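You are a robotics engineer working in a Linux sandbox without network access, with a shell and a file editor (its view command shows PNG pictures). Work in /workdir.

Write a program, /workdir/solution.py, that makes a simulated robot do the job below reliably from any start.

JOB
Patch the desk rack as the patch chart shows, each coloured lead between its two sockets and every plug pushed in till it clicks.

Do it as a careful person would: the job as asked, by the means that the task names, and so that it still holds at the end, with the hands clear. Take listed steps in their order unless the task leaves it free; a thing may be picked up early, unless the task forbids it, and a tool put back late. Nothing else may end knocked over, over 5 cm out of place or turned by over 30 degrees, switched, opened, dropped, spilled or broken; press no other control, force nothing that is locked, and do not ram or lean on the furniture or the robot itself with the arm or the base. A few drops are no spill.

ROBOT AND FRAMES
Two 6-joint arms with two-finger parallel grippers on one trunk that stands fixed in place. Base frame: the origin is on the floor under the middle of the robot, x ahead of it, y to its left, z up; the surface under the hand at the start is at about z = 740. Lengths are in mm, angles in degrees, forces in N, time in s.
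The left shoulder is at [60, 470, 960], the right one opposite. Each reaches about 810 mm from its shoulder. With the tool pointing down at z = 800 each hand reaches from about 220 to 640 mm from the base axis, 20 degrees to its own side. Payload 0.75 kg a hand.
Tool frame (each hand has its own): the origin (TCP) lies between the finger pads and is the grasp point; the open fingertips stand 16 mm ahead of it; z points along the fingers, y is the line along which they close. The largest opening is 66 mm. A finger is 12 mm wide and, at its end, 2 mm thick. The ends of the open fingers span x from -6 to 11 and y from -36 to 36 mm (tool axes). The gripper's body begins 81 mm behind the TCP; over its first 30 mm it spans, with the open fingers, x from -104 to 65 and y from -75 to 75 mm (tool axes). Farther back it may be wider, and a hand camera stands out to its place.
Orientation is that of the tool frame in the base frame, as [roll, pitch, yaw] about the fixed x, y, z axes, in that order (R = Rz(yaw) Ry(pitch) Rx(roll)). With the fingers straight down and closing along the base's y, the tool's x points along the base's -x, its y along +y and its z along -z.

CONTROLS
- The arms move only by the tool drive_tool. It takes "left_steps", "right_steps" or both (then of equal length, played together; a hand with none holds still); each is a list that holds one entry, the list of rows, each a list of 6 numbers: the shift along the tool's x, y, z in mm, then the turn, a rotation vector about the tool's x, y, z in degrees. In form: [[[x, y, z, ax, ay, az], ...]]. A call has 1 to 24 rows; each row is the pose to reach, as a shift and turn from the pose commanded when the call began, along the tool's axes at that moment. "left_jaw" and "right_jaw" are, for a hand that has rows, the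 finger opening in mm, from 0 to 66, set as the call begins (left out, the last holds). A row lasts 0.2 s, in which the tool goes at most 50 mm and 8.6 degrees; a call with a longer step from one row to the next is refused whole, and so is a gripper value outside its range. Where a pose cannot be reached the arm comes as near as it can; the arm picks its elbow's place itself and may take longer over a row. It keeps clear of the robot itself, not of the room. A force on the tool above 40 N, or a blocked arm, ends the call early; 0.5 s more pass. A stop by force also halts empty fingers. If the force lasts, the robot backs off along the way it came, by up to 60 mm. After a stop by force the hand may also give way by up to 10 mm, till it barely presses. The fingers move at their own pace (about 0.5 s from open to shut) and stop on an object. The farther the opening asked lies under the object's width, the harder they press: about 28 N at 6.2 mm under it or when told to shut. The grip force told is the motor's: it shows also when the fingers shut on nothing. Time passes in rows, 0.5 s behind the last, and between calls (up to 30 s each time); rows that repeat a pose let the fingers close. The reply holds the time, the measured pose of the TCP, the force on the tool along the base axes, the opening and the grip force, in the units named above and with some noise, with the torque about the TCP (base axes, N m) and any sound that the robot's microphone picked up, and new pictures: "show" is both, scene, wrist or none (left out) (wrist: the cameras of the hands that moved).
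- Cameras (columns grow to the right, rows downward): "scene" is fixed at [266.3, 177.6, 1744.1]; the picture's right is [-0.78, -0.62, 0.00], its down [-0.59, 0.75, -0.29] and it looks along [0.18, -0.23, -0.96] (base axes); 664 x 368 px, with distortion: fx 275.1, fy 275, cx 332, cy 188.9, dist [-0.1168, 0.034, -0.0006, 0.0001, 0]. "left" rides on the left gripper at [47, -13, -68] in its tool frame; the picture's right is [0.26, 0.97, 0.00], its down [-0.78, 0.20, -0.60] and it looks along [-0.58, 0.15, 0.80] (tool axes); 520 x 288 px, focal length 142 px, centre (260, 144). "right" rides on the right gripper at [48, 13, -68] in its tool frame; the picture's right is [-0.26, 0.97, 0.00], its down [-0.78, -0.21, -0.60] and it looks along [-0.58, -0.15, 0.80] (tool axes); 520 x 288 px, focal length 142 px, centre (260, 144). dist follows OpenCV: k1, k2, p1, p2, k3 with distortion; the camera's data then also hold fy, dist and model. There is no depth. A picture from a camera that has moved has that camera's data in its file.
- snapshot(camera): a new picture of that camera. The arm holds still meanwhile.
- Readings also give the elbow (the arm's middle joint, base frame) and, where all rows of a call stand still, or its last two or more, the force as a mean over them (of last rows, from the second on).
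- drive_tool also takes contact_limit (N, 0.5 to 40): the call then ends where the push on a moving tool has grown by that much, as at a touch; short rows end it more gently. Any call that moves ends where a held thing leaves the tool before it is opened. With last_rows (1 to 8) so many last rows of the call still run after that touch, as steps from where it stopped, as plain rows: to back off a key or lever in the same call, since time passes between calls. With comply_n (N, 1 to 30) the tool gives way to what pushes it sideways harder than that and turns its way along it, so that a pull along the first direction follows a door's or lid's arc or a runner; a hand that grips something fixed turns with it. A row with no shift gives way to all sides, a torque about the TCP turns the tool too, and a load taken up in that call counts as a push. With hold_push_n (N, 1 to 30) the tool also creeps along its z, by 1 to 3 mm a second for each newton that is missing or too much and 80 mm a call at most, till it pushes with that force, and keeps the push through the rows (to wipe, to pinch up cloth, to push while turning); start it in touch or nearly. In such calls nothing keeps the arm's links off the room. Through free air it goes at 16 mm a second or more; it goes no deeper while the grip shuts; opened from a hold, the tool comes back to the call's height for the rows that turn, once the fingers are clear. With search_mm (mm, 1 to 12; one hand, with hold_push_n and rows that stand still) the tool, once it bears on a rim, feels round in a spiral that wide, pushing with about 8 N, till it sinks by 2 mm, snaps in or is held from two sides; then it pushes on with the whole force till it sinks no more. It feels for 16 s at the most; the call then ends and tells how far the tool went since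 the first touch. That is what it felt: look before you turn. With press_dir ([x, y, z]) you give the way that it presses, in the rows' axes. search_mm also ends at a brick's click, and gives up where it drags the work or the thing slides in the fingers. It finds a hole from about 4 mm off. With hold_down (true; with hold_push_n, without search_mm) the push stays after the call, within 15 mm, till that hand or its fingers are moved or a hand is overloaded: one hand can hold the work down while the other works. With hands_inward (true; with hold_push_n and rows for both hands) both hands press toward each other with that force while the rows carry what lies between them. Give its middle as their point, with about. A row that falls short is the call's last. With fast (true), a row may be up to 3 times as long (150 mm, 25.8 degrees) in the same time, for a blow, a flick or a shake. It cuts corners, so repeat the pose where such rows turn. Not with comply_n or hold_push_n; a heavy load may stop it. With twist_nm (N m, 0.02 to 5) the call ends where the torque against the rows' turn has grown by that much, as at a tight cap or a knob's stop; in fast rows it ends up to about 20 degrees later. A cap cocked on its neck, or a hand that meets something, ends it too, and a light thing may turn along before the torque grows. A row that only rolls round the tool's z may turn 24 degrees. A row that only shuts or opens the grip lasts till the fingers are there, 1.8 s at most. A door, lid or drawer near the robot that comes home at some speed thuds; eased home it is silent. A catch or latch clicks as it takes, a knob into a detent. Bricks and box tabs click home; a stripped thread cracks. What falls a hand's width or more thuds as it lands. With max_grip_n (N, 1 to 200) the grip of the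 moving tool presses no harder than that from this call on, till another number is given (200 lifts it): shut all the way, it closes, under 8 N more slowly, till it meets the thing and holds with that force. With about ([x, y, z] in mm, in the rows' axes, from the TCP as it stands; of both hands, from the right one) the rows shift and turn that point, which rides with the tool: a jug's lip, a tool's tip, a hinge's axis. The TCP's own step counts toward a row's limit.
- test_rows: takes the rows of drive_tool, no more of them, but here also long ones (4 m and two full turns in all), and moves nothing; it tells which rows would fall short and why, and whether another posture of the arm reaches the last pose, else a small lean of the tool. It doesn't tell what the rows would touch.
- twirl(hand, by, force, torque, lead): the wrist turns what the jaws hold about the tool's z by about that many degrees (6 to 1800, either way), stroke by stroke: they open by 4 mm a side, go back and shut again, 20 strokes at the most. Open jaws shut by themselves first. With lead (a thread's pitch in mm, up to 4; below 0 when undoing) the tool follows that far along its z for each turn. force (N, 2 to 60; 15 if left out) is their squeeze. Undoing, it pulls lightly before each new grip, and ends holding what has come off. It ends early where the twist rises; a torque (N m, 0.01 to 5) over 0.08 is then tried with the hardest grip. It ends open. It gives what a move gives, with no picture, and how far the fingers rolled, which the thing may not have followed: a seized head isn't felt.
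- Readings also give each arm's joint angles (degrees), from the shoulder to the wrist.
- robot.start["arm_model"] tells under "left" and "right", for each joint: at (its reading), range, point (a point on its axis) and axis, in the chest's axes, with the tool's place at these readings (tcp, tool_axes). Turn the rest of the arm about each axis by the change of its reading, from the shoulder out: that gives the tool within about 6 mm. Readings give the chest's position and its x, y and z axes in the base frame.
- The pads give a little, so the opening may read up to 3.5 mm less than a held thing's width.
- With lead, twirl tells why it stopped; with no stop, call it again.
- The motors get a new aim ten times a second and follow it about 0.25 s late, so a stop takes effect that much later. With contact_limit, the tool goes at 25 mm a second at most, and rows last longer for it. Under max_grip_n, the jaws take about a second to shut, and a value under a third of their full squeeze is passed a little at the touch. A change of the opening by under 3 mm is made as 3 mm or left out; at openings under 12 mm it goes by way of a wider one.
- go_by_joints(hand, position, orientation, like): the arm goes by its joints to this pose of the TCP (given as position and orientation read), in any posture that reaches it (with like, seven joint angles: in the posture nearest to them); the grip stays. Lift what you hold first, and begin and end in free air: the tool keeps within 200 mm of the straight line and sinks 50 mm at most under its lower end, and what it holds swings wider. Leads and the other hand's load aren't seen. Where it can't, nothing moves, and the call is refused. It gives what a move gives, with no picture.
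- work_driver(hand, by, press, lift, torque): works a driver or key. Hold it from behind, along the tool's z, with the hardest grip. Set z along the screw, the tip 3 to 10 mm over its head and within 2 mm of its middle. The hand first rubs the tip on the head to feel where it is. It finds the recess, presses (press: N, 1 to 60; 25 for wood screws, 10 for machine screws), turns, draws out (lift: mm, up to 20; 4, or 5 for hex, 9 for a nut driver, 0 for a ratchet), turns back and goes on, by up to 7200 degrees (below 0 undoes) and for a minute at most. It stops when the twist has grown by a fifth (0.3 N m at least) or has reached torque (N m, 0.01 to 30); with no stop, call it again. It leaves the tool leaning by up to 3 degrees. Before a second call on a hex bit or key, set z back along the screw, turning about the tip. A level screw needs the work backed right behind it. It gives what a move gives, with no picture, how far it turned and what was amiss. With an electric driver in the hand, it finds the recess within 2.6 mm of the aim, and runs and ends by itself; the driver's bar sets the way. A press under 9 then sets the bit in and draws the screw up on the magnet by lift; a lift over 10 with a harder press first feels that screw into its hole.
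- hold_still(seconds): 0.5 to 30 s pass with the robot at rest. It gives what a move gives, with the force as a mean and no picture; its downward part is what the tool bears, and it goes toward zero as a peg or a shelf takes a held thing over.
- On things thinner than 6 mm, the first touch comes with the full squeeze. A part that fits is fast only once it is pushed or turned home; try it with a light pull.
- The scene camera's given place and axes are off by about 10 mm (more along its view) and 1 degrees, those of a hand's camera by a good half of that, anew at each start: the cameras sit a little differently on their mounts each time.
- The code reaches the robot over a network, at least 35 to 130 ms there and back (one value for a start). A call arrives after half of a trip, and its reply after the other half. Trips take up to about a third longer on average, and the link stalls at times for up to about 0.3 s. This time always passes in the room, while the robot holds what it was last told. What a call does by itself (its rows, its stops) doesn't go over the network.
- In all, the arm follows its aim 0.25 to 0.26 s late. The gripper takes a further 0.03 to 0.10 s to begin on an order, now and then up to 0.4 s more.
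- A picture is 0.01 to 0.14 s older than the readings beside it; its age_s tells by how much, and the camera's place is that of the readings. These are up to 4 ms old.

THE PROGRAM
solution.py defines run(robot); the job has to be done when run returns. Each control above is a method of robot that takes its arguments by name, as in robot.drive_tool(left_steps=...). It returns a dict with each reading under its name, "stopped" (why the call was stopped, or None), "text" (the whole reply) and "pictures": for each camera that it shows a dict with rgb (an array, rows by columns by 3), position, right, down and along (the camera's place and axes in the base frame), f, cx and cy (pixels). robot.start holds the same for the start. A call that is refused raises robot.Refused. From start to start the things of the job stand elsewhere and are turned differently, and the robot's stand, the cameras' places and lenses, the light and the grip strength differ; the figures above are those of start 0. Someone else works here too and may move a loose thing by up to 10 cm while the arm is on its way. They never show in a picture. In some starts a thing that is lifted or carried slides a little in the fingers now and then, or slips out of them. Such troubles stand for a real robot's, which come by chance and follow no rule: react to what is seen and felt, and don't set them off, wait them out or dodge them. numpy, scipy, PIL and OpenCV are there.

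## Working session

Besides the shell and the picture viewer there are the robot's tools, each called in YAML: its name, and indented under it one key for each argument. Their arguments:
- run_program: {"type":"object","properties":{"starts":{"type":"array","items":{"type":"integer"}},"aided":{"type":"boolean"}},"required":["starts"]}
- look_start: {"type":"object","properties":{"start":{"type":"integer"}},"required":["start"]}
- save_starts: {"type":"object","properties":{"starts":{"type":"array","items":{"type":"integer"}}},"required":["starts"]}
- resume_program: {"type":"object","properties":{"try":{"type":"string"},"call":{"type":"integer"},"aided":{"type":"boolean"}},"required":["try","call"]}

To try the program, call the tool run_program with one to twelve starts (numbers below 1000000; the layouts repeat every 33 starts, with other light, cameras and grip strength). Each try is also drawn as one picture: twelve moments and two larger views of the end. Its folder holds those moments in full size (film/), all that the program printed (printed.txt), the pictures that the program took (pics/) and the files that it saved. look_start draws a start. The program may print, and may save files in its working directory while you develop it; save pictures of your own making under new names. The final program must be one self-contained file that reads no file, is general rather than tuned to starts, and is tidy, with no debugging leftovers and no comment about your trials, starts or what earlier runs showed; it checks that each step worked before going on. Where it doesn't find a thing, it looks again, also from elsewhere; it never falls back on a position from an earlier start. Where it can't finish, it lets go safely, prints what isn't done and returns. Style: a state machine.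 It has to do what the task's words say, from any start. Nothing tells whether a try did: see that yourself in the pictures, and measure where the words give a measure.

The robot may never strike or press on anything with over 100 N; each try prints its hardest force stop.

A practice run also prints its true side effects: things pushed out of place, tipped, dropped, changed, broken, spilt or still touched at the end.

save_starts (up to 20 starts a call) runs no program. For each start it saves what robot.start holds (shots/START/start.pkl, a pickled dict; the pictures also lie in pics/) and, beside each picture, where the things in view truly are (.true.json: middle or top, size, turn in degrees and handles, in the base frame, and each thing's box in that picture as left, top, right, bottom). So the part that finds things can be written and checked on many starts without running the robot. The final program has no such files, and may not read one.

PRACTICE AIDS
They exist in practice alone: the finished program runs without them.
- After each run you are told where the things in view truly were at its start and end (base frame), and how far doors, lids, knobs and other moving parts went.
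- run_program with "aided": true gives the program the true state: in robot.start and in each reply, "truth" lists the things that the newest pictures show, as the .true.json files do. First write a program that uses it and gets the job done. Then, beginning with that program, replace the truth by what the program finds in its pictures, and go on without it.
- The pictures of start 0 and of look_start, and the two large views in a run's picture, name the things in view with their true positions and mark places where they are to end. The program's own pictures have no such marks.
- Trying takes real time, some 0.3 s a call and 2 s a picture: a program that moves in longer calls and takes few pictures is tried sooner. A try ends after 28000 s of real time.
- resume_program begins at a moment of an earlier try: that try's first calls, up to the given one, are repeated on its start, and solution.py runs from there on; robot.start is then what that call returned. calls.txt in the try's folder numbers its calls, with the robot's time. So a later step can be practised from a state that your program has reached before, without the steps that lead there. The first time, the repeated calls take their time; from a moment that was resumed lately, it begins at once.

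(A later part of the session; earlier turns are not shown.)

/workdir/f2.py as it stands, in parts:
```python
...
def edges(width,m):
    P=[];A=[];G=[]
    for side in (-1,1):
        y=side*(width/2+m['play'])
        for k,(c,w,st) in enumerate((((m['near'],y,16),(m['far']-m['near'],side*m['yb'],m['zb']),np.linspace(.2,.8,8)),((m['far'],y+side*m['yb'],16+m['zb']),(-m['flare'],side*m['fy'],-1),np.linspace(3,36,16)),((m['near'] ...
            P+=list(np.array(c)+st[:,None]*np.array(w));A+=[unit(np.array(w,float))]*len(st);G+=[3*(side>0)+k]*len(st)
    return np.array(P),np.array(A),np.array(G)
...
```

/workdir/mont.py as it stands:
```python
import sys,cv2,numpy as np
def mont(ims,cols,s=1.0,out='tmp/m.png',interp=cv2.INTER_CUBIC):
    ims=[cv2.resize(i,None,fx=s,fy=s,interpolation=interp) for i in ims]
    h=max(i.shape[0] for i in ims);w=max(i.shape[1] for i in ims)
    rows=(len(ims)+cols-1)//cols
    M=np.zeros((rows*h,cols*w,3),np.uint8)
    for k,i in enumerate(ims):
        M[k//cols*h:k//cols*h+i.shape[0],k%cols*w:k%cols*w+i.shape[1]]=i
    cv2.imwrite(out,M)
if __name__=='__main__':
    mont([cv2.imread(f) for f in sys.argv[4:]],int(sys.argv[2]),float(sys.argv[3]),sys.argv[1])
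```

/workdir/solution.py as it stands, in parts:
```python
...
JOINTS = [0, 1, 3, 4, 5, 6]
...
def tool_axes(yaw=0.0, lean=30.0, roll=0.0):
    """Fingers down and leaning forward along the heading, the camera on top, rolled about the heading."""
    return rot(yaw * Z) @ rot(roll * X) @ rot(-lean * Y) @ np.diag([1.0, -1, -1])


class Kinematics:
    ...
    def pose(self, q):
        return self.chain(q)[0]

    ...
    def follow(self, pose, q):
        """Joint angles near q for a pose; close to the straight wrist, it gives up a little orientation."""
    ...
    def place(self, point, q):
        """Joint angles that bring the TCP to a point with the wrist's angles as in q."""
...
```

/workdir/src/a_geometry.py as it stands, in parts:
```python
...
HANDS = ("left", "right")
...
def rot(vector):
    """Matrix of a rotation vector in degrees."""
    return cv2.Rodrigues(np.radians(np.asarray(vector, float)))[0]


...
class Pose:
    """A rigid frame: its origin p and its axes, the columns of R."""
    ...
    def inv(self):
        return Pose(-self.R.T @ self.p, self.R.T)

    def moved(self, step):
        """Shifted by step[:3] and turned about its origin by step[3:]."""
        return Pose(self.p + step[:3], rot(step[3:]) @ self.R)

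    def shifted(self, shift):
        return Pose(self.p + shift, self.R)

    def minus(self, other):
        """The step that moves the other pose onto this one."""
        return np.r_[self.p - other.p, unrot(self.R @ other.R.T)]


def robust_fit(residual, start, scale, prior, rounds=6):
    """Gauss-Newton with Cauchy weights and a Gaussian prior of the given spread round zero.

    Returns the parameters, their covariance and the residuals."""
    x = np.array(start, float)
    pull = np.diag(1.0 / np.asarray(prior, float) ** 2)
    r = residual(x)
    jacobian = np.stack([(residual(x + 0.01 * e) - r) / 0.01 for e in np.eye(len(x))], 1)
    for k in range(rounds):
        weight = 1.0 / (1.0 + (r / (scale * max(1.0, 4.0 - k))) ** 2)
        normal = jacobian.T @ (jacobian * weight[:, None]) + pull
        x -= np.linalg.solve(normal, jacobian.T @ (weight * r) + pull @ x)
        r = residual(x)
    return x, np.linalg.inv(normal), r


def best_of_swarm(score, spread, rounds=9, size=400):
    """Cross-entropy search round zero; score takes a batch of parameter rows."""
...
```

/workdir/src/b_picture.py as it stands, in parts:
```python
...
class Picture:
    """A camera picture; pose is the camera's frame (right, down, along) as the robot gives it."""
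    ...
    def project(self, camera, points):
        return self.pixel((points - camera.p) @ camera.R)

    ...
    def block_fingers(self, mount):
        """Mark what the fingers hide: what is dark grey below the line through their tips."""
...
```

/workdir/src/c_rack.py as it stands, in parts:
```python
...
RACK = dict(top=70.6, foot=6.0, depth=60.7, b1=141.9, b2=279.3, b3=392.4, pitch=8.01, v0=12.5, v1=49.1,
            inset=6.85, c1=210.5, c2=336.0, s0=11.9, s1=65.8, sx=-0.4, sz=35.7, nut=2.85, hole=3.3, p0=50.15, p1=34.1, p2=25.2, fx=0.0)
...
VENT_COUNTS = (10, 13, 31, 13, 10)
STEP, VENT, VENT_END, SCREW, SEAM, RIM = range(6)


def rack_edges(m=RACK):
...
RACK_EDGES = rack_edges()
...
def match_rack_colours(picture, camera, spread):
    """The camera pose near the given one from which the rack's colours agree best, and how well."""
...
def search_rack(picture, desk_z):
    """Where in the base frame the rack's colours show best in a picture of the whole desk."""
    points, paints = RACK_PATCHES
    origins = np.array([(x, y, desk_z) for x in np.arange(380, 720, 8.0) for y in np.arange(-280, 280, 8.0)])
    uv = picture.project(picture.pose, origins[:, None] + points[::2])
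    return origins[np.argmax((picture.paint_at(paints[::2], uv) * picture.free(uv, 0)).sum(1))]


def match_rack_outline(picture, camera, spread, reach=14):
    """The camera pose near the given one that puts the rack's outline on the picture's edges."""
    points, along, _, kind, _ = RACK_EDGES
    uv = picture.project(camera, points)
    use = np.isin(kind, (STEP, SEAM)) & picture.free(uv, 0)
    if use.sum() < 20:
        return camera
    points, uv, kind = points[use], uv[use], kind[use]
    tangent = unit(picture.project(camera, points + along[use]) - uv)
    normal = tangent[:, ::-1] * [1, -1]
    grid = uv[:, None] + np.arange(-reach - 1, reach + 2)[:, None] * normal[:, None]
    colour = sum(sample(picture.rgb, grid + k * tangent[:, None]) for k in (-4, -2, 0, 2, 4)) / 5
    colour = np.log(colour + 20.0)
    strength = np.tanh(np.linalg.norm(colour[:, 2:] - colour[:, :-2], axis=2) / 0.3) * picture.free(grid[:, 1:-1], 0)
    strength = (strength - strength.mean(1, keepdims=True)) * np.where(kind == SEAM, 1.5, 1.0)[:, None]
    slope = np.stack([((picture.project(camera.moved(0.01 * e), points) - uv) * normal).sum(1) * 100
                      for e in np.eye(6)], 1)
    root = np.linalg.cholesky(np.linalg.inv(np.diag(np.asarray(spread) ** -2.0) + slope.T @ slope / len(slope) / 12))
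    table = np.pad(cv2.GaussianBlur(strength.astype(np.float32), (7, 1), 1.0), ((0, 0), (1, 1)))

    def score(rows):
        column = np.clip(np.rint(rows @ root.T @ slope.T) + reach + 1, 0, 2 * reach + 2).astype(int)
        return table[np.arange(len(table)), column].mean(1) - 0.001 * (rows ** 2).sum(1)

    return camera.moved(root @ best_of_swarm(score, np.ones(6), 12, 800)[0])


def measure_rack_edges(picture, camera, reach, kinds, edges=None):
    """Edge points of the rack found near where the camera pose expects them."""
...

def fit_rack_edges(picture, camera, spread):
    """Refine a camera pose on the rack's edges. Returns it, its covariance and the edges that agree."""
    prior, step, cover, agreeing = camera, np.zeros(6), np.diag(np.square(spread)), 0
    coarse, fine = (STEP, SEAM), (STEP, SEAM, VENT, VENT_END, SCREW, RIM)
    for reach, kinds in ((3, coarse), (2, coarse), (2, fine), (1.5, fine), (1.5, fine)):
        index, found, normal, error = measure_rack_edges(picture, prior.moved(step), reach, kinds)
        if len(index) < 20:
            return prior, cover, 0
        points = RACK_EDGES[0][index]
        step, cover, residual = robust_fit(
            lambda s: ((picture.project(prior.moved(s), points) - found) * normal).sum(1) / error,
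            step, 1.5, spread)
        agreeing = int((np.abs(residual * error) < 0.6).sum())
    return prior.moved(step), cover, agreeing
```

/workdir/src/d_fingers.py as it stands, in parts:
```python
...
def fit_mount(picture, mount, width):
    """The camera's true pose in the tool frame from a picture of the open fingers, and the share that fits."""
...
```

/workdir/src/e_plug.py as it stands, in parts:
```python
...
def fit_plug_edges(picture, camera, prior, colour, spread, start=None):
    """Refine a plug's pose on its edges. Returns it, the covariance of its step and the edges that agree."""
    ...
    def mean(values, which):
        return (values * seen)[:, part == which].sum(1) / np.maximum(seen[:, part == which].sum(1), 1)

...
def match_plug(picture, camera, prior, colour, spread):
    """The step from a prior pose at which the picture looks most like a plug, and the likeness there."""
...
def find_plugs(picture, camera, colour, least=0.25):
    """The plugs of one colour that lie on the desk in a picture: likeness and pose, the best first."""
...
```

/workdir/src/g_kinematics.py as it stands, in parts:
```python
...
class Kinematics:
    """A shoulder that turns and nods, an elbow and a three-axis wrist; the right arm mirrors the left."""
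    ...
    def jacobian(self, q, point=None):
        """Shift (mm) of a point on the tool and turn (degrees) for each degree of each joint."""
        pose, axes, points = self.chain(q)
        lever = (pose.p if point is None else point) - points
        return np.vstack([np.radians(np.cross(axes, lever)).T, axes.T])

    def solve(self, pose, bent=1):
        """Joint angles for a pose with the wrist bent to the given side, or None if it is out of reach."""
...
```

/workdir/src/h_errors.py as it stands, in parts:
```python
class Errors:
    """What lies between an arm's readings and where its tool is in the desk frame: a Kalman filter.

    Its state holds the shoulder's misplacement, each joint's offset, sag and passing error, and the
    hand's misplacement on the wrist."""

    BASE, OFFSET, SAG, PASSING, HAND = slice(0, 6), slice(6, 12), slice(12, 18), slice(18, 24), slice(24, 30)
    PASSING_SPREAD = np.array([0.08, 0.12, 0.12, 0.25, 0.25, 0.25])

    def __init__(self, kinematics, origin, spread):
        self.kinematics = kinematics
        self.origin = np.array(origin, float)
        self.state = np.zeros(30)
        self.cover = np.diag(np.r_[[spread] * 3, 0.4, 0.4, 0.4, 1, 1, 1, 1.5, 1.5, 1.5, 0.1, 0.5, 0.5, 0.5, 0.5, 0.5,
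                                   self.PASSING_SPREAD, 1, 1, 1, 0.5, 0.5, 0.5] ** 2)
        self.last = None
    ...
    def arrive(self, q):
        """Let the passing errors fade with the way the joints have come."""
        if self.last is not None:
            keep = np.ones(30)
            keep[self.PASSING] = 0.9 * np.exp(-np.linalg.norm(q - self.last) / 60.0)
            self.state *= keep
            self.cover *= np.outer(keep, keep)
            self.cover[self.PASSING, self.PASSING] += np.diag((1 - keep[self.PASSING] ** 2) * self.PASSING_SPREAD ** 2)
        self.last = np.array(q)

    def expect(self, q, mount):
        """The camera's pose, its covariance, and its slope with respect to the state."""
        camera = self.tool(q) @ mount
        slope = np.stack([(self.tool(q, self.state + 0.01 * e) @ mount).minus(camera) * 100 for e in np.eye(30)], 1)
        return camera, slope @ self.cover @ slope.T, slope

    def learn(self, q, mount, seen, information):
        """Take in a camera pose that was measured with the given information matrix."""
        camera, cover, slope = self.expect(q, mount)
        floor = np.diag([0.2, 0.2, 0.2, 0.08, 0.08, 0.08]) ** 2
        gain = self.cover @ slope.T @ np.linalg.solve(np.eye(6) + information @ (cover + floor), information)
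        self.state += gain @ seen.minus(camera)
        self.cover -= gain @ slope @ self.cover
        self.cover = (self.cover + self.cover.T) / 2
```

View /workdir/tmp/m.png

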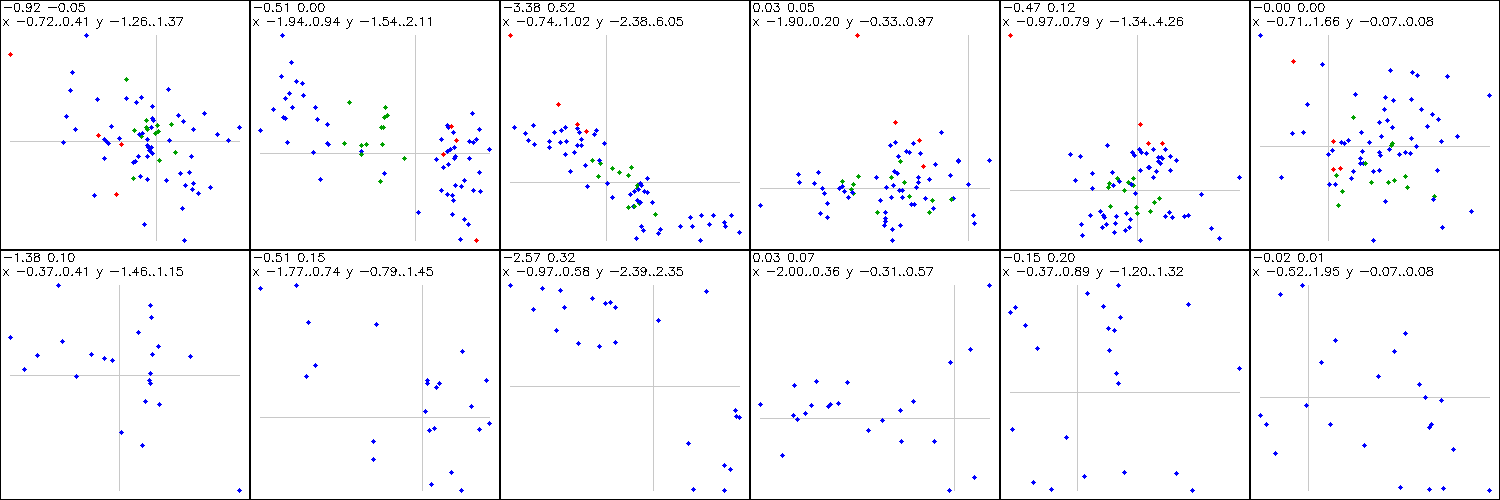

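```bash
cd /workdir; cat > k8.py <<'E'
from dev import *
L=pickle.load(open('runs/007_start10/log.pkl','rb')); st=L[0]['rep']
h='left';k=Kinematics(st,h); E=[e for e in L[1:] if e['h']==h and e['tag']!='push']
W=np.array([np.r_[e['rep'][h+'_ft_force'],e['rep'][h+'_moment']] for e in E])
print(W.std(0))
def test(name,f,n=3):
    A=[]
    for e in E:
        J=k.jacobian(e['q']); J[:3]*=180/np.pi/1000; M=f(J)[:n]; A.append(np.hstack([M*(e['aim']-e['q']),M]))
    A=np.vstack(A); y=W[:,:n].ravel(); x=np.linalg.lstsq(A,y,rcond=None)[0]; print(name,x,(A@x-y).reshape(-1,n).std(0))
test('pos',lambda J:np.linalg.pinv(J[:3].T))
for lam in (0,.01,.03,.1):
  for sc in (1,.3,.1,.03):
    S=np.diag([1,1,1,sc,sc,sc]); test(f'{lam} {sc}',lambda J:S@np.linalg.solve(S@J@J.T@S+lam**2*np.eye(6),S@J))
for e,w in list(zip(E,W))[20:50:2]: print(e['tag'],e['aim']-e['q'],w)
E
python k8.py
```

```text
[3.89 3.5  2.42 0.14 0.1  0.1 ]
pos [-0.68 -0.96 -2.91 -0.83  0.32 -0.   -0.21 -0.26  0.64 -0.07 -0.56  0.  ] [1.46 1.72 1.37]
0 1 [-0.61 -1.15 -1.47 -0.15 -0.3   0.26 -0.4  -0.18  0.26  0.29  0.11  0.26] [1.32 1.42 0.85]
0 0.3 [-0.61 -1.15 -1.47 -0.15 -0.3   0.26 -0.4  -0.18  0.26  0.29  0.11  0.26] [1.32 1.42 0.85]
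0 0.1 [-0.61 -1.15 -1.47 -0.15 -0.3   0.26 -0.4  -0.18  0.26  0.29  0.11  0.26] [1.32 1.42 0.85]
0 0.03 [-0.61 -1.15 -1.47 -0.15 -0.3   0.26 -0.4  -0.18  0.26  0.29  0.11  0.26] [1.32 1.42 0.85]
0.01 1 [-0.61 -1.15 -1.48 -0.15 -0.29  0.26 -0.38 -0.18  0.27  0.28  0.11  0.24] [1.31 1.42 0.85]
0.01 0.3 [-0.61 -1.15 -1.48 -0.16 -0.29  0.27 -0.35 -0.17  0.28  0.22  0.12  0.19] [1.31 1.42 0.85]
0.01 0.1 [-0.64 -1.15 -1.53 -0.2  -0.28  0.3  -0.17 -0.11  0.34 -0.08  0.17 -0.07] [1.32 1.43 0.85]
0.01 0.03 [-0.66 -1.11 -1.86  0.04 -0.37  0.31 -0.53 -0.01  0.42  0.68  0.28  0.31] [1.39 1.44 0.92]
0.03 1 [-0.64 -1.17 -1.55 -0.2  -0.27  0.29 -0.22 -0.14  0.31  0.01  0.14  0.01] [1.31 1.42 0.85]
0.03 0.3 [-0.66 -1.16 -1.6  -0.23 -0.27  0.31 -0.07 -0.09  0.36 -0.24  0.19 -0.2 ] [1.32 1.43 0.85]
0.03 0.1 [-0.67 -1.13 -1.87 -0.01 -0.36  0.3  -0.4  -0.02  0.43  0.4   0.28  0.16] [1.39 1.44 0.9 ]
0.03 0.03 [-0.52 -1.07 -2.58 -0.85  0.26 -0.59  0.09  0.08  0.51  0.71 -0.06 -1.59] [1.47 1.51 1.16]
0.1 1 [-0.82 -1.32 -2.23 -0.43 -0.26  0.4   0.47 -0.01  0.55 -1.25  0.32 -0.98] [1.4  1.48 0.89]
0.1 0.3 [-0.73 -1.29 -2.49  0.04 -0.46  0.31 -0.57 -0.04  0.51  0.67  0.33  0.33] [1.46 1.44 0.93]
0.1 0.1 [-0.61 -1.23 -3.13 -0.56  0.06 -0.25 -0.05 -0.02  0.53  1.11 -0.11 -1.51] [1.5  1.52 1.1 ]
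0.1 0.03 [ -0.71  -1.15  -3.47  -0.89   0.29  -0.5    0.36  -0.16   0.87  -0.08  -0.71 -10.86] [1.49 1.67 1.25]
neg [-0.42  0.68 -0.35 -0.32 -0.05 -0.23] [-6.3   1.2   1.2   0.06 -0.14  0.12]
pre [ 0.21  0.4  -0.22 -0.09  0.04  0.23] [-4.8   5.1   0.5  -0.11 -0.1  -0.09]
pre [-0.07  0.82  0.29 -1.17 -0.34  0.91] [-0.1  -0.5   1.5   0.14  0.05  0.14]
pre [ 0.18 -1.6   0.72 -0.69 -0.27  0.54] [ 6.6  -5.6  -3.1   0.2   0.05  0.12]
pre [-0.22 -1.09  0.82 -1.29 -0.35  0.86] [ 4.7  -3.8  -2.7   0.16  0.08  0.15]
pre [-0.02 -1.4  -0.14 -0.36  0.4   0.04] [ 1.9  -2.1  -3.8  -0.21 -0.16 -0.12]
pre [ 0.05  0.62  0.26 -1.1  -0.19  1.13] [-1.    1.6   3.3   0.17  0.1   0.12]
pre [ 0.36 -1.58  0.73 -0.76 -0.16  0.85] [ 5.4  -4.4  -4.3   0.2   0.06  0.15]
pre [-0.07 -1.1   0.96 -1.35 -0.26  1.08] [ 3.8  -3.9  -1.8   0.22  0.04  0.08]
pre [ 0.07 -1.66 -0.31  0.2   0.49 -0.49] [ 0.2   0.1  -4.6  -0.17 -0.1  -0.12]
pre [-0.03  0.73  0.01 -0.75 -0.47  0.27] [-0.8   0.5   1.9   0.15  0.05  0.13]
pre [ 0.24 -1.64  0.66 -0.76 -0.23  0.53] [ 5.5  -5.3  -3.7   0.18  0.06  0.12]
pre [-0.29 -1.08  0.27 -0.49 -0.17 -0.07] [ 4.9  -4.7  -2.3   0.13  0.07  0.14]
dither-hold [-0.07 -0.39  0.16 -1.05 -0.09  0.68] [ 0.2  -0.3  -1.3   0.05  0.    0.  ]
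plain [-0.08  0.57  0.35 -0.8  -0.34  0.67] [-0.2  -0.4   3.4   0.16  0.13  0.13]
```

```bash
cd /workdir; python - <<'E'
s=open('src/a_geometry.py').read()
s=s.replace("a Gaussian prior of the given spread round zero.","a Gaussian prior round zero (spreads or a covariance).")
s=s.replace("    pull = np.diag(1.0 / np.asarray(prior, float) ** 2)\n","    pull = np.linalg.inv(prior if np.ndim(prior) == 2 else np.diag(np.square(prior)))\n")
open('src/a_geometry.py','w').write(s)

s=open('src/c_rack.py').read()
s=s.replace("def match_rack_outline(picture, camera, spread, reach=14):","def match_rack_outline(picture, camera, cover, reach=10):")
s=s.replace("np.linalg.inv(np.diag(np.asarray(spread) ** -2.0) + slope.T @ slope / len(slope) / 12)","np.linalg.inv(np.linalg.inv(cover) + slope.T @ slope / len(slope) / 12)")
s=s.replace("best_of_swarm(score, np.ones(6), 12, 800)","best_of_swarm(score, np.ones(6), 10, 500)")
a=s.index('def fit_rack_edges')
s=s[:a]+'''def fit_rack_edges(picture, prior, cover, start, stages):
    """Refine a camera pose on the rack's edges. Returns its step from the prior, its covariance and a score."""
    step, after, score = start.minus(prior), cover, 0.0
    for reach, kinds in stages:
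        index, found, normal, error = measure_rack_edges(picture, prior.moved(step), reach, kinds)
        if len(index) < 15:
            return np.zeros(6), cover, 0.0
        points = RACK_EDGES[0][index]
        step, after, residual = robust_fit(
            lambda s: ((picture.project(prior.moved(s), points) - found) * normal).sum(1) / (2 * error),
            step, 0.75, cover)
        worth = np.array([1.0, 0.4, 1.0, 3.0, 1.5, 1.5])[RACK_EDGES[3][index]]
        score = worth @ np.exp(-(2 * residual * error / 0.6) ** 2)
    return step, after, score


def track_rack(picture, prior, cover):
    """The camera's pose that best fits both the rack and the prior, its covariance, and how much agrees."""
    coarse, fine = (STEP, SEAM, RIM), (STEP, SEAM, VENT, VENT_END, SCREW, RIM)
    stages = ((3, coarse), (2, coarse + (SCREW,)), (2, fine), (1.5, fine), (1.5, fine))
    spread = np.sqrt(np.diag(cover))
    start = match_rack_colours(picture, prior, spread)[0] if spread[:3].max() > 5 else prior
    fits = [fit_rack_edges(picture, prior, cover, start, stages[2:]),
            fit_rack_edges(picture, prior, cover, start, stages),
            fit_rack_edges(picture, prior, cover, match_rack_outline(picture, start, 4 * cover), stages)]
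    step, after, score = max(fits, key=lambda fit: fit[2] - 0.3 * fit[0] @ np.linalg.solve(cover, fit[0]))
    return prior.moved(step), after, score
'''
s=s.replace("STEP, VENT, VENT_END, SCREW, SEAM, RIM = range(6)\n","""STEP, VENT, VENT_END, SCREW, SEAM, RIM = range(6)
SOCKET_Y = np.array([361.2, 310.8, 244.6, 176.4, 100.3, 50.15, 0, -50.15, -100.3, -176.4, -244.6, -310.8, -361.2])
""")
open('src/c_rack.py','w').write(s)

s=open('src/h_errors.py').read()
a=s.index('    def expect(')
s=s[:a]+'''    def expect(self, q, mount):
        """The camera's pose, its covariance, and its slope with respect to the state."""
        camera = self.tool(q) @ mount
        slope = np.stack([(self.tool(q, self.state + 0.01 * e) @ mount).minus(camera) * 100 for e in np.eye(30)], 1)
        return camera, slope @ self.cover @ slope.T + np.diag([0.1, 0.1, 0.1, 0.03, 0.03, 0.03]) ** 2, slope

    def learn(self, expected, seen, after):
        """Take in the camera's pose and covariance as they are after looking at the rack."""
        camera, before, slope = expected
        gain = self.cover @ slope.T @ np.linalg.inv(before)
        self.state = self.state + gain @ seen.minus(camera)
        self.cover = self.cover - gain @ (before - after) @ gain.T
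'''
s=s.replace("np.array([0.08, 0.12, 0.12, 0.25, 0.25, 0.25])","np.array([0.2, 0.3, 0.3, 0.3, 0.3, 0.3])")
s=s.replace("0.9 * np.exp(-np.linalg.norm(q - self.last) / 60.0)","0.95 * np.exp(-np.linalg.norm(q - self.last) / 60.0)")
open('src/h_errors.py','w').write(s)
E
cat > src/i_arm.py <<'E'


# ---------------------------------------------------------------- one arm

FRICTION = np.array([0.25, 0.95, 0.5, 0.4, 0.4, 0.4])


class Interrupted(Exception):
    """A move ended before its last row."""


class Arm:
    """Moves in the desk frame. The joints stick, so each command leads its aim by a learnt amount."""

    def __init__(self, robot, hand):
        self.robot, self.hand = robot, hand
        self.kinematics = Kinematics(robot.start, hand)
        self.side = self.kinematics.side
        self.take(robot.start)
        self.command = self.q.copy()
        self.lead = np.array([-FRICTION, FRICTION])
        self.mount = self.errors = self.picture = None
        self.rack_score = 0.0

    def take(self, reply):
        self.reply = reply
        self.reading = Pose(reply[self.hand + "_position"], Rotation.from_euler(
            "xyz", reply[self.hand + "_orientation"], degrees=True).as_matrix())
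        self.q = self.kinematics.follow(self.reading, np.array(reply[self.hand + "_joint angles"])[JOINTS])
        self.width = reply[self.hand + "_gripper_width"]
        self.force = np.array(reply[self.hand + "_ft_force"])

    @property
    def tool(self):
        return self.errors.tool(self.q)

    @property
    def camera(self):
        return self.tool @ self.mount

    def joints_for(self, pose, near=None, bent=None):
        """Readings at which the tool truly is at a pose: close to given ones, or with the wrist bent to a side."""
        q = near if bent is None else self.kinematics.solve(pose.shifted(self.errors.origin), bent)
        for _ in range(3):
            if q is not None:
                read = self.kinematics.pose(q) @ self.errors.tool(q).inv() @ pose
                q = self.kinematics.follow(read, q) if bent is None else self.kinematics.solve(read, bent)
        return q

    def play(self, commands, jaw=None, show=False):
        """Send joint commands as rows, split where a step is too long for one."""
        path = [self.command]
        for q in commands:
            step = self.kinematics.pose(q).minus(self.kinematics.pose(path[-1]))
            parts = int(max(np.linalg.norm(step[:3]) / 44, np.linalg.norm(step[3:]) / 7.6)) + 1
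            path += list(np.linspace(path[-1], q, parts + 1)[1:])
        for first in range(1, len(path), 24):
            part = path[first:first + 24]
            origin = self.kinematics.pose(self.command).inv()
            rows = [(origin @ self.kinematics.pose(q)).minus(Pose(0 * Z)).tolist() for q in part]
            arguments = {self.hand + "_steps": [rows]}
            if jaw is not None:
                arguments[self.hand + "_jaw"] = float(jaw)
            if show and first + 24 >= len(path):
                arguments["show"] = "wrist"
            self.take(self.robot.drive_tool(**arguments))
            self.command = part[-1]
            LOG(self, "play", command=self.command)
            if self.reply["stopped"] or "out of reach" in self.reply["text"]:
                self.command = self.q.copy()
                self.lead = np.array([-FRICTION, FRICTION])
                raise Interrupted(self.reply["stopped"] or "out of reach")

    def glide(self, path, jaw=None, show=False, learn=True):
        """Go along a joint path with the friction made up for, and end with the motors slack."""
        start, at, way, commands = self.q, self.q, np.zeros(6), []
        for q in path:
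            moving = np.abs(q - at) > 0.025
            way, at = np.where(moving, np.sign(q - at), way), np.where(moving, q, at)
            commands.append(q + self.lead.mean(0) + way * np.diff(self.lead, axis=0)[0] / 2)
        self.play(commands + [commands[-1]] * 2 + [path[-1] + self.lead.mean(0)], jaw, show)
        if learn:
            short = np.clip(path[-1] - self.q, -0.4, 0.4)
            stuck = (np.abs(self.q - start) < 0.03) & (np.abs(path[-1] - start) > 0.04)
            short = 0.7 * short + 0.04 * way * stuck
            self.lead += np.array([np.where(way < 0, short, 0.3 * short), np.where(way > 0, short, 0.3 * short)]) * (way != 0)
            half = np.clip(np.diff(self.lead, axis=0)[0] / 2, 0.3 * FRICTION, 2.0 * FRICTION)
            self.lead = self.lead.mean(0) + np.array([-half, half])
        LOG(self, "glide", target=path[-1], way=way, lead=self.lead.copy())

    def route(self, start, end, pace=35.0):
        """A joint path on which the TCP goes straight while the wrist's joints turn evenly."""
        a, b = self.kinematics.pose(start).p, self.kinematics.pose(end).p
        count = int(max(np.linalg.norm(b - a) / pace, np.abs(end - start).max() / 7)) + 1
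        return [self.kinematics.place(a + (b - a) * t, start + (end - start) * t)
                for t in np.arange(1, count + 1) / count]

    def line(self, start, pose, pace=10.0):
        """A joint path on which the tool goes straight to a pose."""
        origin = self.errors.tool(start)
        step = pose.minus(origin)
        count = int(max(np.linalg.norm(step[:3]), 3 * np.linalg.norm(step[3:])) / pace) + 1
        path = [start]
        for t in np.arange(1, count + 1) / count:
            path.append(self.joints_for(origin.moved(t * step), path[-1]))
        return path[1:]

    def settle(self, pose, point, within, tries=4):
        """Nudge the joints until a point of the tool is where the pose has it. Returns how far off it is."""
        for _ in range(tries):
            if np.linalg.norm(self.tool(point) - pose(point)) < within:
                break
            self.glide([self.joints_for(pose, self.q)])
        return np.linalg.norm(self.tool(point) - pose(point))

    def calibrate_mount(self):
        """Find where the camera truly sits from the open fingers in the latest picture."""
        picture = Picture(self.reply["pictures"][self.hand])
        self.mount, share = fit_mount(picture, self.reading.inv() @ picture.pose, self.width)
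        return share > 0.75

    def look(self):
        """Take a picture, and learn from the rack in it where the hand truly is."""
        if self.hand not in self.reply.get("pictures", {}):
            self.play([self.command], show=True)
        self.picture = Picture(self.reply["pictures"][self.hand])
        self.picture.block_fingers(self.mount)
        self.errors.arrive(self.q)
        expected = self.errors.expect(self.q, self.mount)
        seen, after, self.rack_score = track_rack(self.picture, *expected[:2])
        if self.rack_score > 25:
            self.errors.learn(expected, seen, after)
        LOG(self, "look", camera=self.camera, prior=expected[0], cover=expected[1], score=self.rack_score)
        self.reply = dict(self.reply, pictures={})
        return self.picture
E
cat > devlog.py <<'E'


import pickle
LOGS=[]
np.set_printoptions(suppress=True,precision=2,linewidth=200)
def LOG(arm,kind,**k):
    rep={a:b for a,b in arm.reply.items() if a not in ('truth',) and (a!='pictures' or kind=='look')}
    LOGS.append(dict(kind=kind,h=arm.hand,q=arm.q.copy(),rep=rep,mount=arm.mount,**k))
def SAVE(): pickle.dump(LOGS,open('log.pkl','wb'))
E
cat > exp4.py <<'E'


def grip_pose(lean, roll, behind=39.5, low=0.5):
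    """The tool's pose in the frame of a plug that lies on the desk."""
    axes = tool_axes(0, lean, roll)
    lowest = (np.array([[-1.2, y, 16] for y in (-7, 7)]) @ axes.T)[:, 2].min()
    reach = (low - PLUG_HEIGHT - lowest) / np.cos(np.radians(roll))
    contact = np.array([3.0, 0, (reach + 3.0 * np.sin(np.radians(lean))) / np.cos(np.radians(lean))])
    return Pose(-behind * X - axes @ contact, axes)

def refit(arm, prior, colour, spread, tag):
    spread=np.array(spread,float)
    step,val=match_plug(arm.picture,arm.camera,prior,colour,spread)
    p,cov,n=fit_plug_edges(arm.picture,arm.camera,prior,colour,spread,step)
    LOG(arm,'plug',plug=p,colour=colour,tag=tag)
    it=arm.tool.inv()@p
    print(tag,'rack',round(arm.rack_score),'like',round(val,2),n,'tip',p.p,'ax',np.degrees(p.R[1:,0]),'inhand',it.p,np.degrees([it.R[1,0],np.arctan2(it.R[2,0],it.R[0,0])]),'w',arm.width,'F',arm.force,arm.reply['time'])
    return p

def run(robot):
  try:
    A={h:Arm(robot,h) for h in HANDS}
    sc=Picture(robot.start['pictures']['scene']); org=search_rack(sc,738); cam,_,s=track_rack(sc,sc.pose.shifted(-org),np.diag([12,12,12,1,1,1.])**2)
    org=(sc.pose@cam.inv()).p; org[2]=738; print(org,s)
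    for h,a in A.items():
        a.calibrate_mount(); a.errors=Errors(a.kinematics,org,15); a.look()
        a.glide(a.route(a.q,a.kinematics.solve(Pose([330,a.side*400,950],tool_axes(0,20)))),learn=False)
    for h,jobs in (('left',(('yellow',3),('red',2))),('right',(('green',11),('blue',9)))):
      a=A[h];s=a.side
      for p,lean,roll in (((-130,230,160),55,0),((-110,60,150),50,-10),((-130,170,110),42,0)):
        a.glide(a.route(a.q,a.joints_for(Pose(np.array(p)*[1,s,1],tool_axes(0,lean,s*roll)),bent=1)),jaw=50,show=True); a.look(); print('cal',round(a.rack_score))
      for colour,sock in jobs:
        a.glide(a.route(a.q,a.joints_for(Pose([-190,SOCKET_Y[sock]*.8,150],tool_axes(0,30)),bent=1)),jaw=66,show=True); a.look()
        F=find_plugs(a.picture,a.camera,colour); print(colour,[(round(v,2),p.p) for v,p in F])
        plug=min([p for v,p in F[:2]],key=lambda p:abs(p.p[1]-SOCKET_Y[sock]))
        grip=grip_pose(30,0); flat=lambda p:Pose(p.p,rot(np.degrees(np.arctan2(p.R[1,0],p.R[0,0]))*Z))
        qs=[a.joints_for((flat(plug)@grip).shifted(45*Z),bent=b) for b in (1,-1)]; q=min(qs,key=lambda q:abs(q[3])); print('q',q)
        a.glide(a.route(a.q,q),jaw=30,show=True); a.look(); plug=refit(a,flat(plug),colour,[5,5,2,.1,.7,4],'hover')
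        a.glide(a.line(a.q,(flat(plug)@grip).shifted(14*Z)),show=True); a.look(); plug=refit(a,flat(plug),colour,[2,2,1.5,.1,.7,2],'low')
        g=flat(plug)@grip
        a.glide(a.line(a.q,g,4),show=True,learn=False); print('off',a.tool.minus(g)); a.look(); plug=refit(a,flat(plug),colour,[1,1,1,.1,.7,1],'down')
        a.play([a.command]*5,jaw=0,show=True); a.look(); plug=refit(a,plug,colour,[1.5,2,1,.1,2,2],'shut'); held=a.tool.inv()@plug
        a.glide(a.line(a.q,a.tool.shifted(40*Z)),show=True); a.look(); plug=refit(a,a.tool@held,colour,[1.5,1,1,.1,3,1.5],'lifted'); held=a.tool.inv()@plug
        roll=-s*np.clip((200-s*(SOCKET_Y[sock]+org[1]))/8,0,35)
        def goal(gap): return Pose([-RACK['nut']-gap,SOCKET_Y[sock],RACK['sz']],rot(roll*X))@held.inv()
        a.glide(a.route(a.q,a.joints_for(goal(25),bent=1)),show=True); print('q',a.q); a.look(); plug=refit(a,a.tool@held,colour,[1.5,1,1,.1,3,1.5],'before'); held=a.tool.inv()@plug
        for gap in (10,3):
            a.glide(a.line(a.q,goal(gap),4)); print('err',a.tool(held.p)-goal(gap)(held.p),a.settle(goal(gap),held.p,.4))
            a.look(); plug=refit(a,a.tool@held,colour,[.7,.7,.7,.1,1.5,1],f'gap{gap}'); held=a.tool.inv()@plug
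        print(a.settle(goal(3),held.p,.4),a.lead)
        for gap in (-3,-9,-15,-21,-25,-28,-31,-34):
            a.glide(a.line(a.q,goal(gap),2),show=True,learn=False); print([l for l in a.reply['text'].split('\n') if 'sound' in l or 'click' in l or 'hear' in l]); click='click' in a.reply['text']
            a.look(); plug=refit(a,a.tool@held,colour,[2,.7,.7,.1,1.5,1],f'gap{gap}')
            if click or a.tool(held.p)[0]+RACK['nut']+gap<-11: break
        a.play([a.q+a.lead.mean(0)]*4,jaw=30,show=True); a.look(); plug=refit(a,plug,colour,[2,.7,.7,.1,1.5,1],'open')
        a.glide(a.line(a.q,a.tool.shifted(-45*a.tool.R[:,2])),show=True); a.look(); plug=refit(a,plug,colour,[2,.7,.7,.1,1.5,1],'away')
        a.glide(a.line(a.q,a.tool.shifted([-30,0,50]),30))
      a.glide(a.route(a.q,a.kinematics.solve(Pose([330,a.side*400,950],tool_axes(0,20)))))
  finally: SAVE()
E
cat src/*.py devlog.py exp4.py > solution.py; python -c "import solution"
```

```text
(no output)
```

run_program:
  starts: [10]
  aided: true

```text
start 10: the program crashed; ended at 258 s after 129 calls; force stops 0; side effects: none; picture: runs/008_start10/film.png
truly, at the start (base frame, mm): red patch lead middle [326.0, 111.0, 746.0]; red patch plug middle [454.0, 114.0, 747.0], turned -100.0 degrees; red patch plug middle [441.0, 52.0, 748.0], turned -106.0 degrees; yellow patch lead middle [284.0, 296.0, 743.0]; yellow patch plug middle [410.0, 295.0, 747.0], turned -102.0 degrees; yellow patch plug middle [399.0, 244.0, 747.0], turned -102.0 degrees; blue patch lead middle [284.0, -142.0, 743.0]; blue patch plug middle [408.0, -119.0, 747.0], turned -92.0 degrees; blue patch plug middle [407.0, -171.0, 747.0], turned -92.0 degrees; white patch lead middle [358.0, 12.0, 744.0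]; white patch plug middle [481.0, -14.0, 747.0], turned -114.0 degrees; white patch plug middle [461.0, -61.0, 747.0], turned -113.0 degrees; green patch lead middle [334.0, -225.0, 744.0]; green patch plug middle [464.0, -231.0, 747.0], turned -118.0 degrees; green patch plug middle [439.0, -277.0, 747.0], turned -117.0 degrees
truly, at the end (base frame, mm): red patch lead middle [369.0, 191.0, 744.0]; red patch plug middle [513.0, 230.0, 747.0], turned -90.0 degrees; red patch plug middle [444.0, 58.0, 747.0], turned -137.0 degrees; yellow patch lead middle [368.0, 228.0, 761.0]; yellow patch plug middle [437.0, 311.0, 747.0], turned -55.0 degrees; yellow patch plug middle [468.0, 317.0, 751.0], turned -34.0 degrees; blue patch lead middle [373.0, -180.0, 750.0]; blue patch plug middle [444.0, -92.0, 747.0], turned -63.0 degrees; blue patch plug middle [529.0, -186.0, 773.0], turned -89.0 degrees; white patch lead middle [358.0, 12.0, 744.0]; white patch plug middle [481.0, -14.0, 747.0], turned -114.0 degrees; white patch plug middle [461.0, -61.0, 747.0], turned -112.0 degrees; green patch lead middle [377.0, -324.0, 744.0]; green patch plug middle [467.0, -232.0, 747.0], turned -74.0 degrees; green patch plug middle [507.0, -317.0, 747.0], turned -88.0 degrees
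  0.18] inhand [34.88 -0.18 30.12] [ 0.77 28.33] w 12.6 F [ 3.2  3.  -0.7] 208.4
err [-0.92 -1.09 -0.77] 1.0405165487364596
gap10 rack 89 like 0.75 36 tip [ -13.46 -176.93   35.51] ax [ 0.03 -0.1 ] inhand [34.84 -0.   30.28] [ 0.93 28.37] w 12.6 F [ 0.6  0.2 -1.5] 217.7
err [ 0.7  -0.6   0.71] 1.0747796136395933
gap3 rack 115 like 0.75 30 tip [  -5.04 -177.76   36.95] ax [-0.19  0.06] inhand [34.8  -0.03 30.42] [ 0.97 28.33] w 12.6 F [ 2.2  1.  -1.9] 226.1
1.5373801580486883 [[-0.12 -1.71 -0.45 -1.35 -0.21  0.65]
 [ 0.11  0.47  0.48 -1.11  0.11  1.34]]
[]
gap-3 rack 129 like 0.75 42 tip [  -0.83 -175.39   35.33] ax [-0.02 -0.38] inhand [34.74  0.04 30.58] [ 1.02 28.46] w 12.6 F [ 0.8  2.3 -2.3] 234.0
[]
gap-9 rack 132 like 0.75 33 tip [   4.72 -175.39   35.61] ax [-0.03  0.42] inhand [35.01  0.25 29.9 ] [ 1.25 27.89] w 12.6 F [-2.5 -1.8 -2.1] 236.2
[]
gap-15 rack 139 like 0.75 26 tip [  10.24 -174.8    34.96] ax [-0.17  0.4 ] inhand [35.09  0.19 29.87] [ 1.23 27.7 ] w 12.6 F [-1.5  0.  -3.2] 238.5
[]
gap-21 rack 132 like 0.75 28 tip [  12.84 -174.27   33.11] ax [-0.31  1.84] inhand [35.42  0.02 28.79] [ 0.99 25.7 ] w 12.2 F [-4.8 -1.6 -0.1] 240.9
[]
gap-25 rack 118 like 0.75 23 tip [  13.53 -173.34   30.44] ax [-0.05 -0.79] inhand [33.77 -0.73 30.84] [ 0.35 28.3 ] w 12.2 F [-9.3 -1.  -1.6] 243.3
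[]
gap-28 rack 118 like 0.75 25 tip [  13.98 -173.78   31.67] ax [-0.71  0.87] inhand [34.57 -0.16 29.13] [ 0.91 26.23] w 12.2 F [-16.8  -4.3   4.3] 245.9
[]
gap-31 rack 118 like 0.75 28 tip [  14.42 -174.49   34.76] ax [-1.75  4.5 ] inhand [35.44  0.61 24.92] [ 1.81 22.26] w 12.2 F [-23.2  -7.6   6. ] 248.9
open rack 119 like 0.96 64 tip [  13.8  -174.47   33.68] ax [-0.04  1.2 ] inhand [31.97  2.61 26.56] [ 0.19 26.03] w 30.3 F [ 1.7  2.  -0.2] 250.5
away rack 174 like 0.95 72 tip [  14.03 -175.45   31.96] ax [0.17 0.2 ] inhand [30.23  2.2  73.62] [-0.25 27.28] w 30.3 F [ 2.2  0.5 -0.4] 252.8
Traceback (most recent call last):
  File "solution.py", line 988, in run
    finally: SAVE()
             ~~~~^^
  File "solution.py", line 929, in SAVE
    def SAVE(): pickle.dump(LOGS,open('log.pkl','wb'))
                ~~~~~~~~~~~^^^^^^^^^^^^^^^^^^^^^^^^^^^
_pickle.PicklingError: Can't pickle <class '<run_path>.Pose'>: import of module '<run_path>' failed
```

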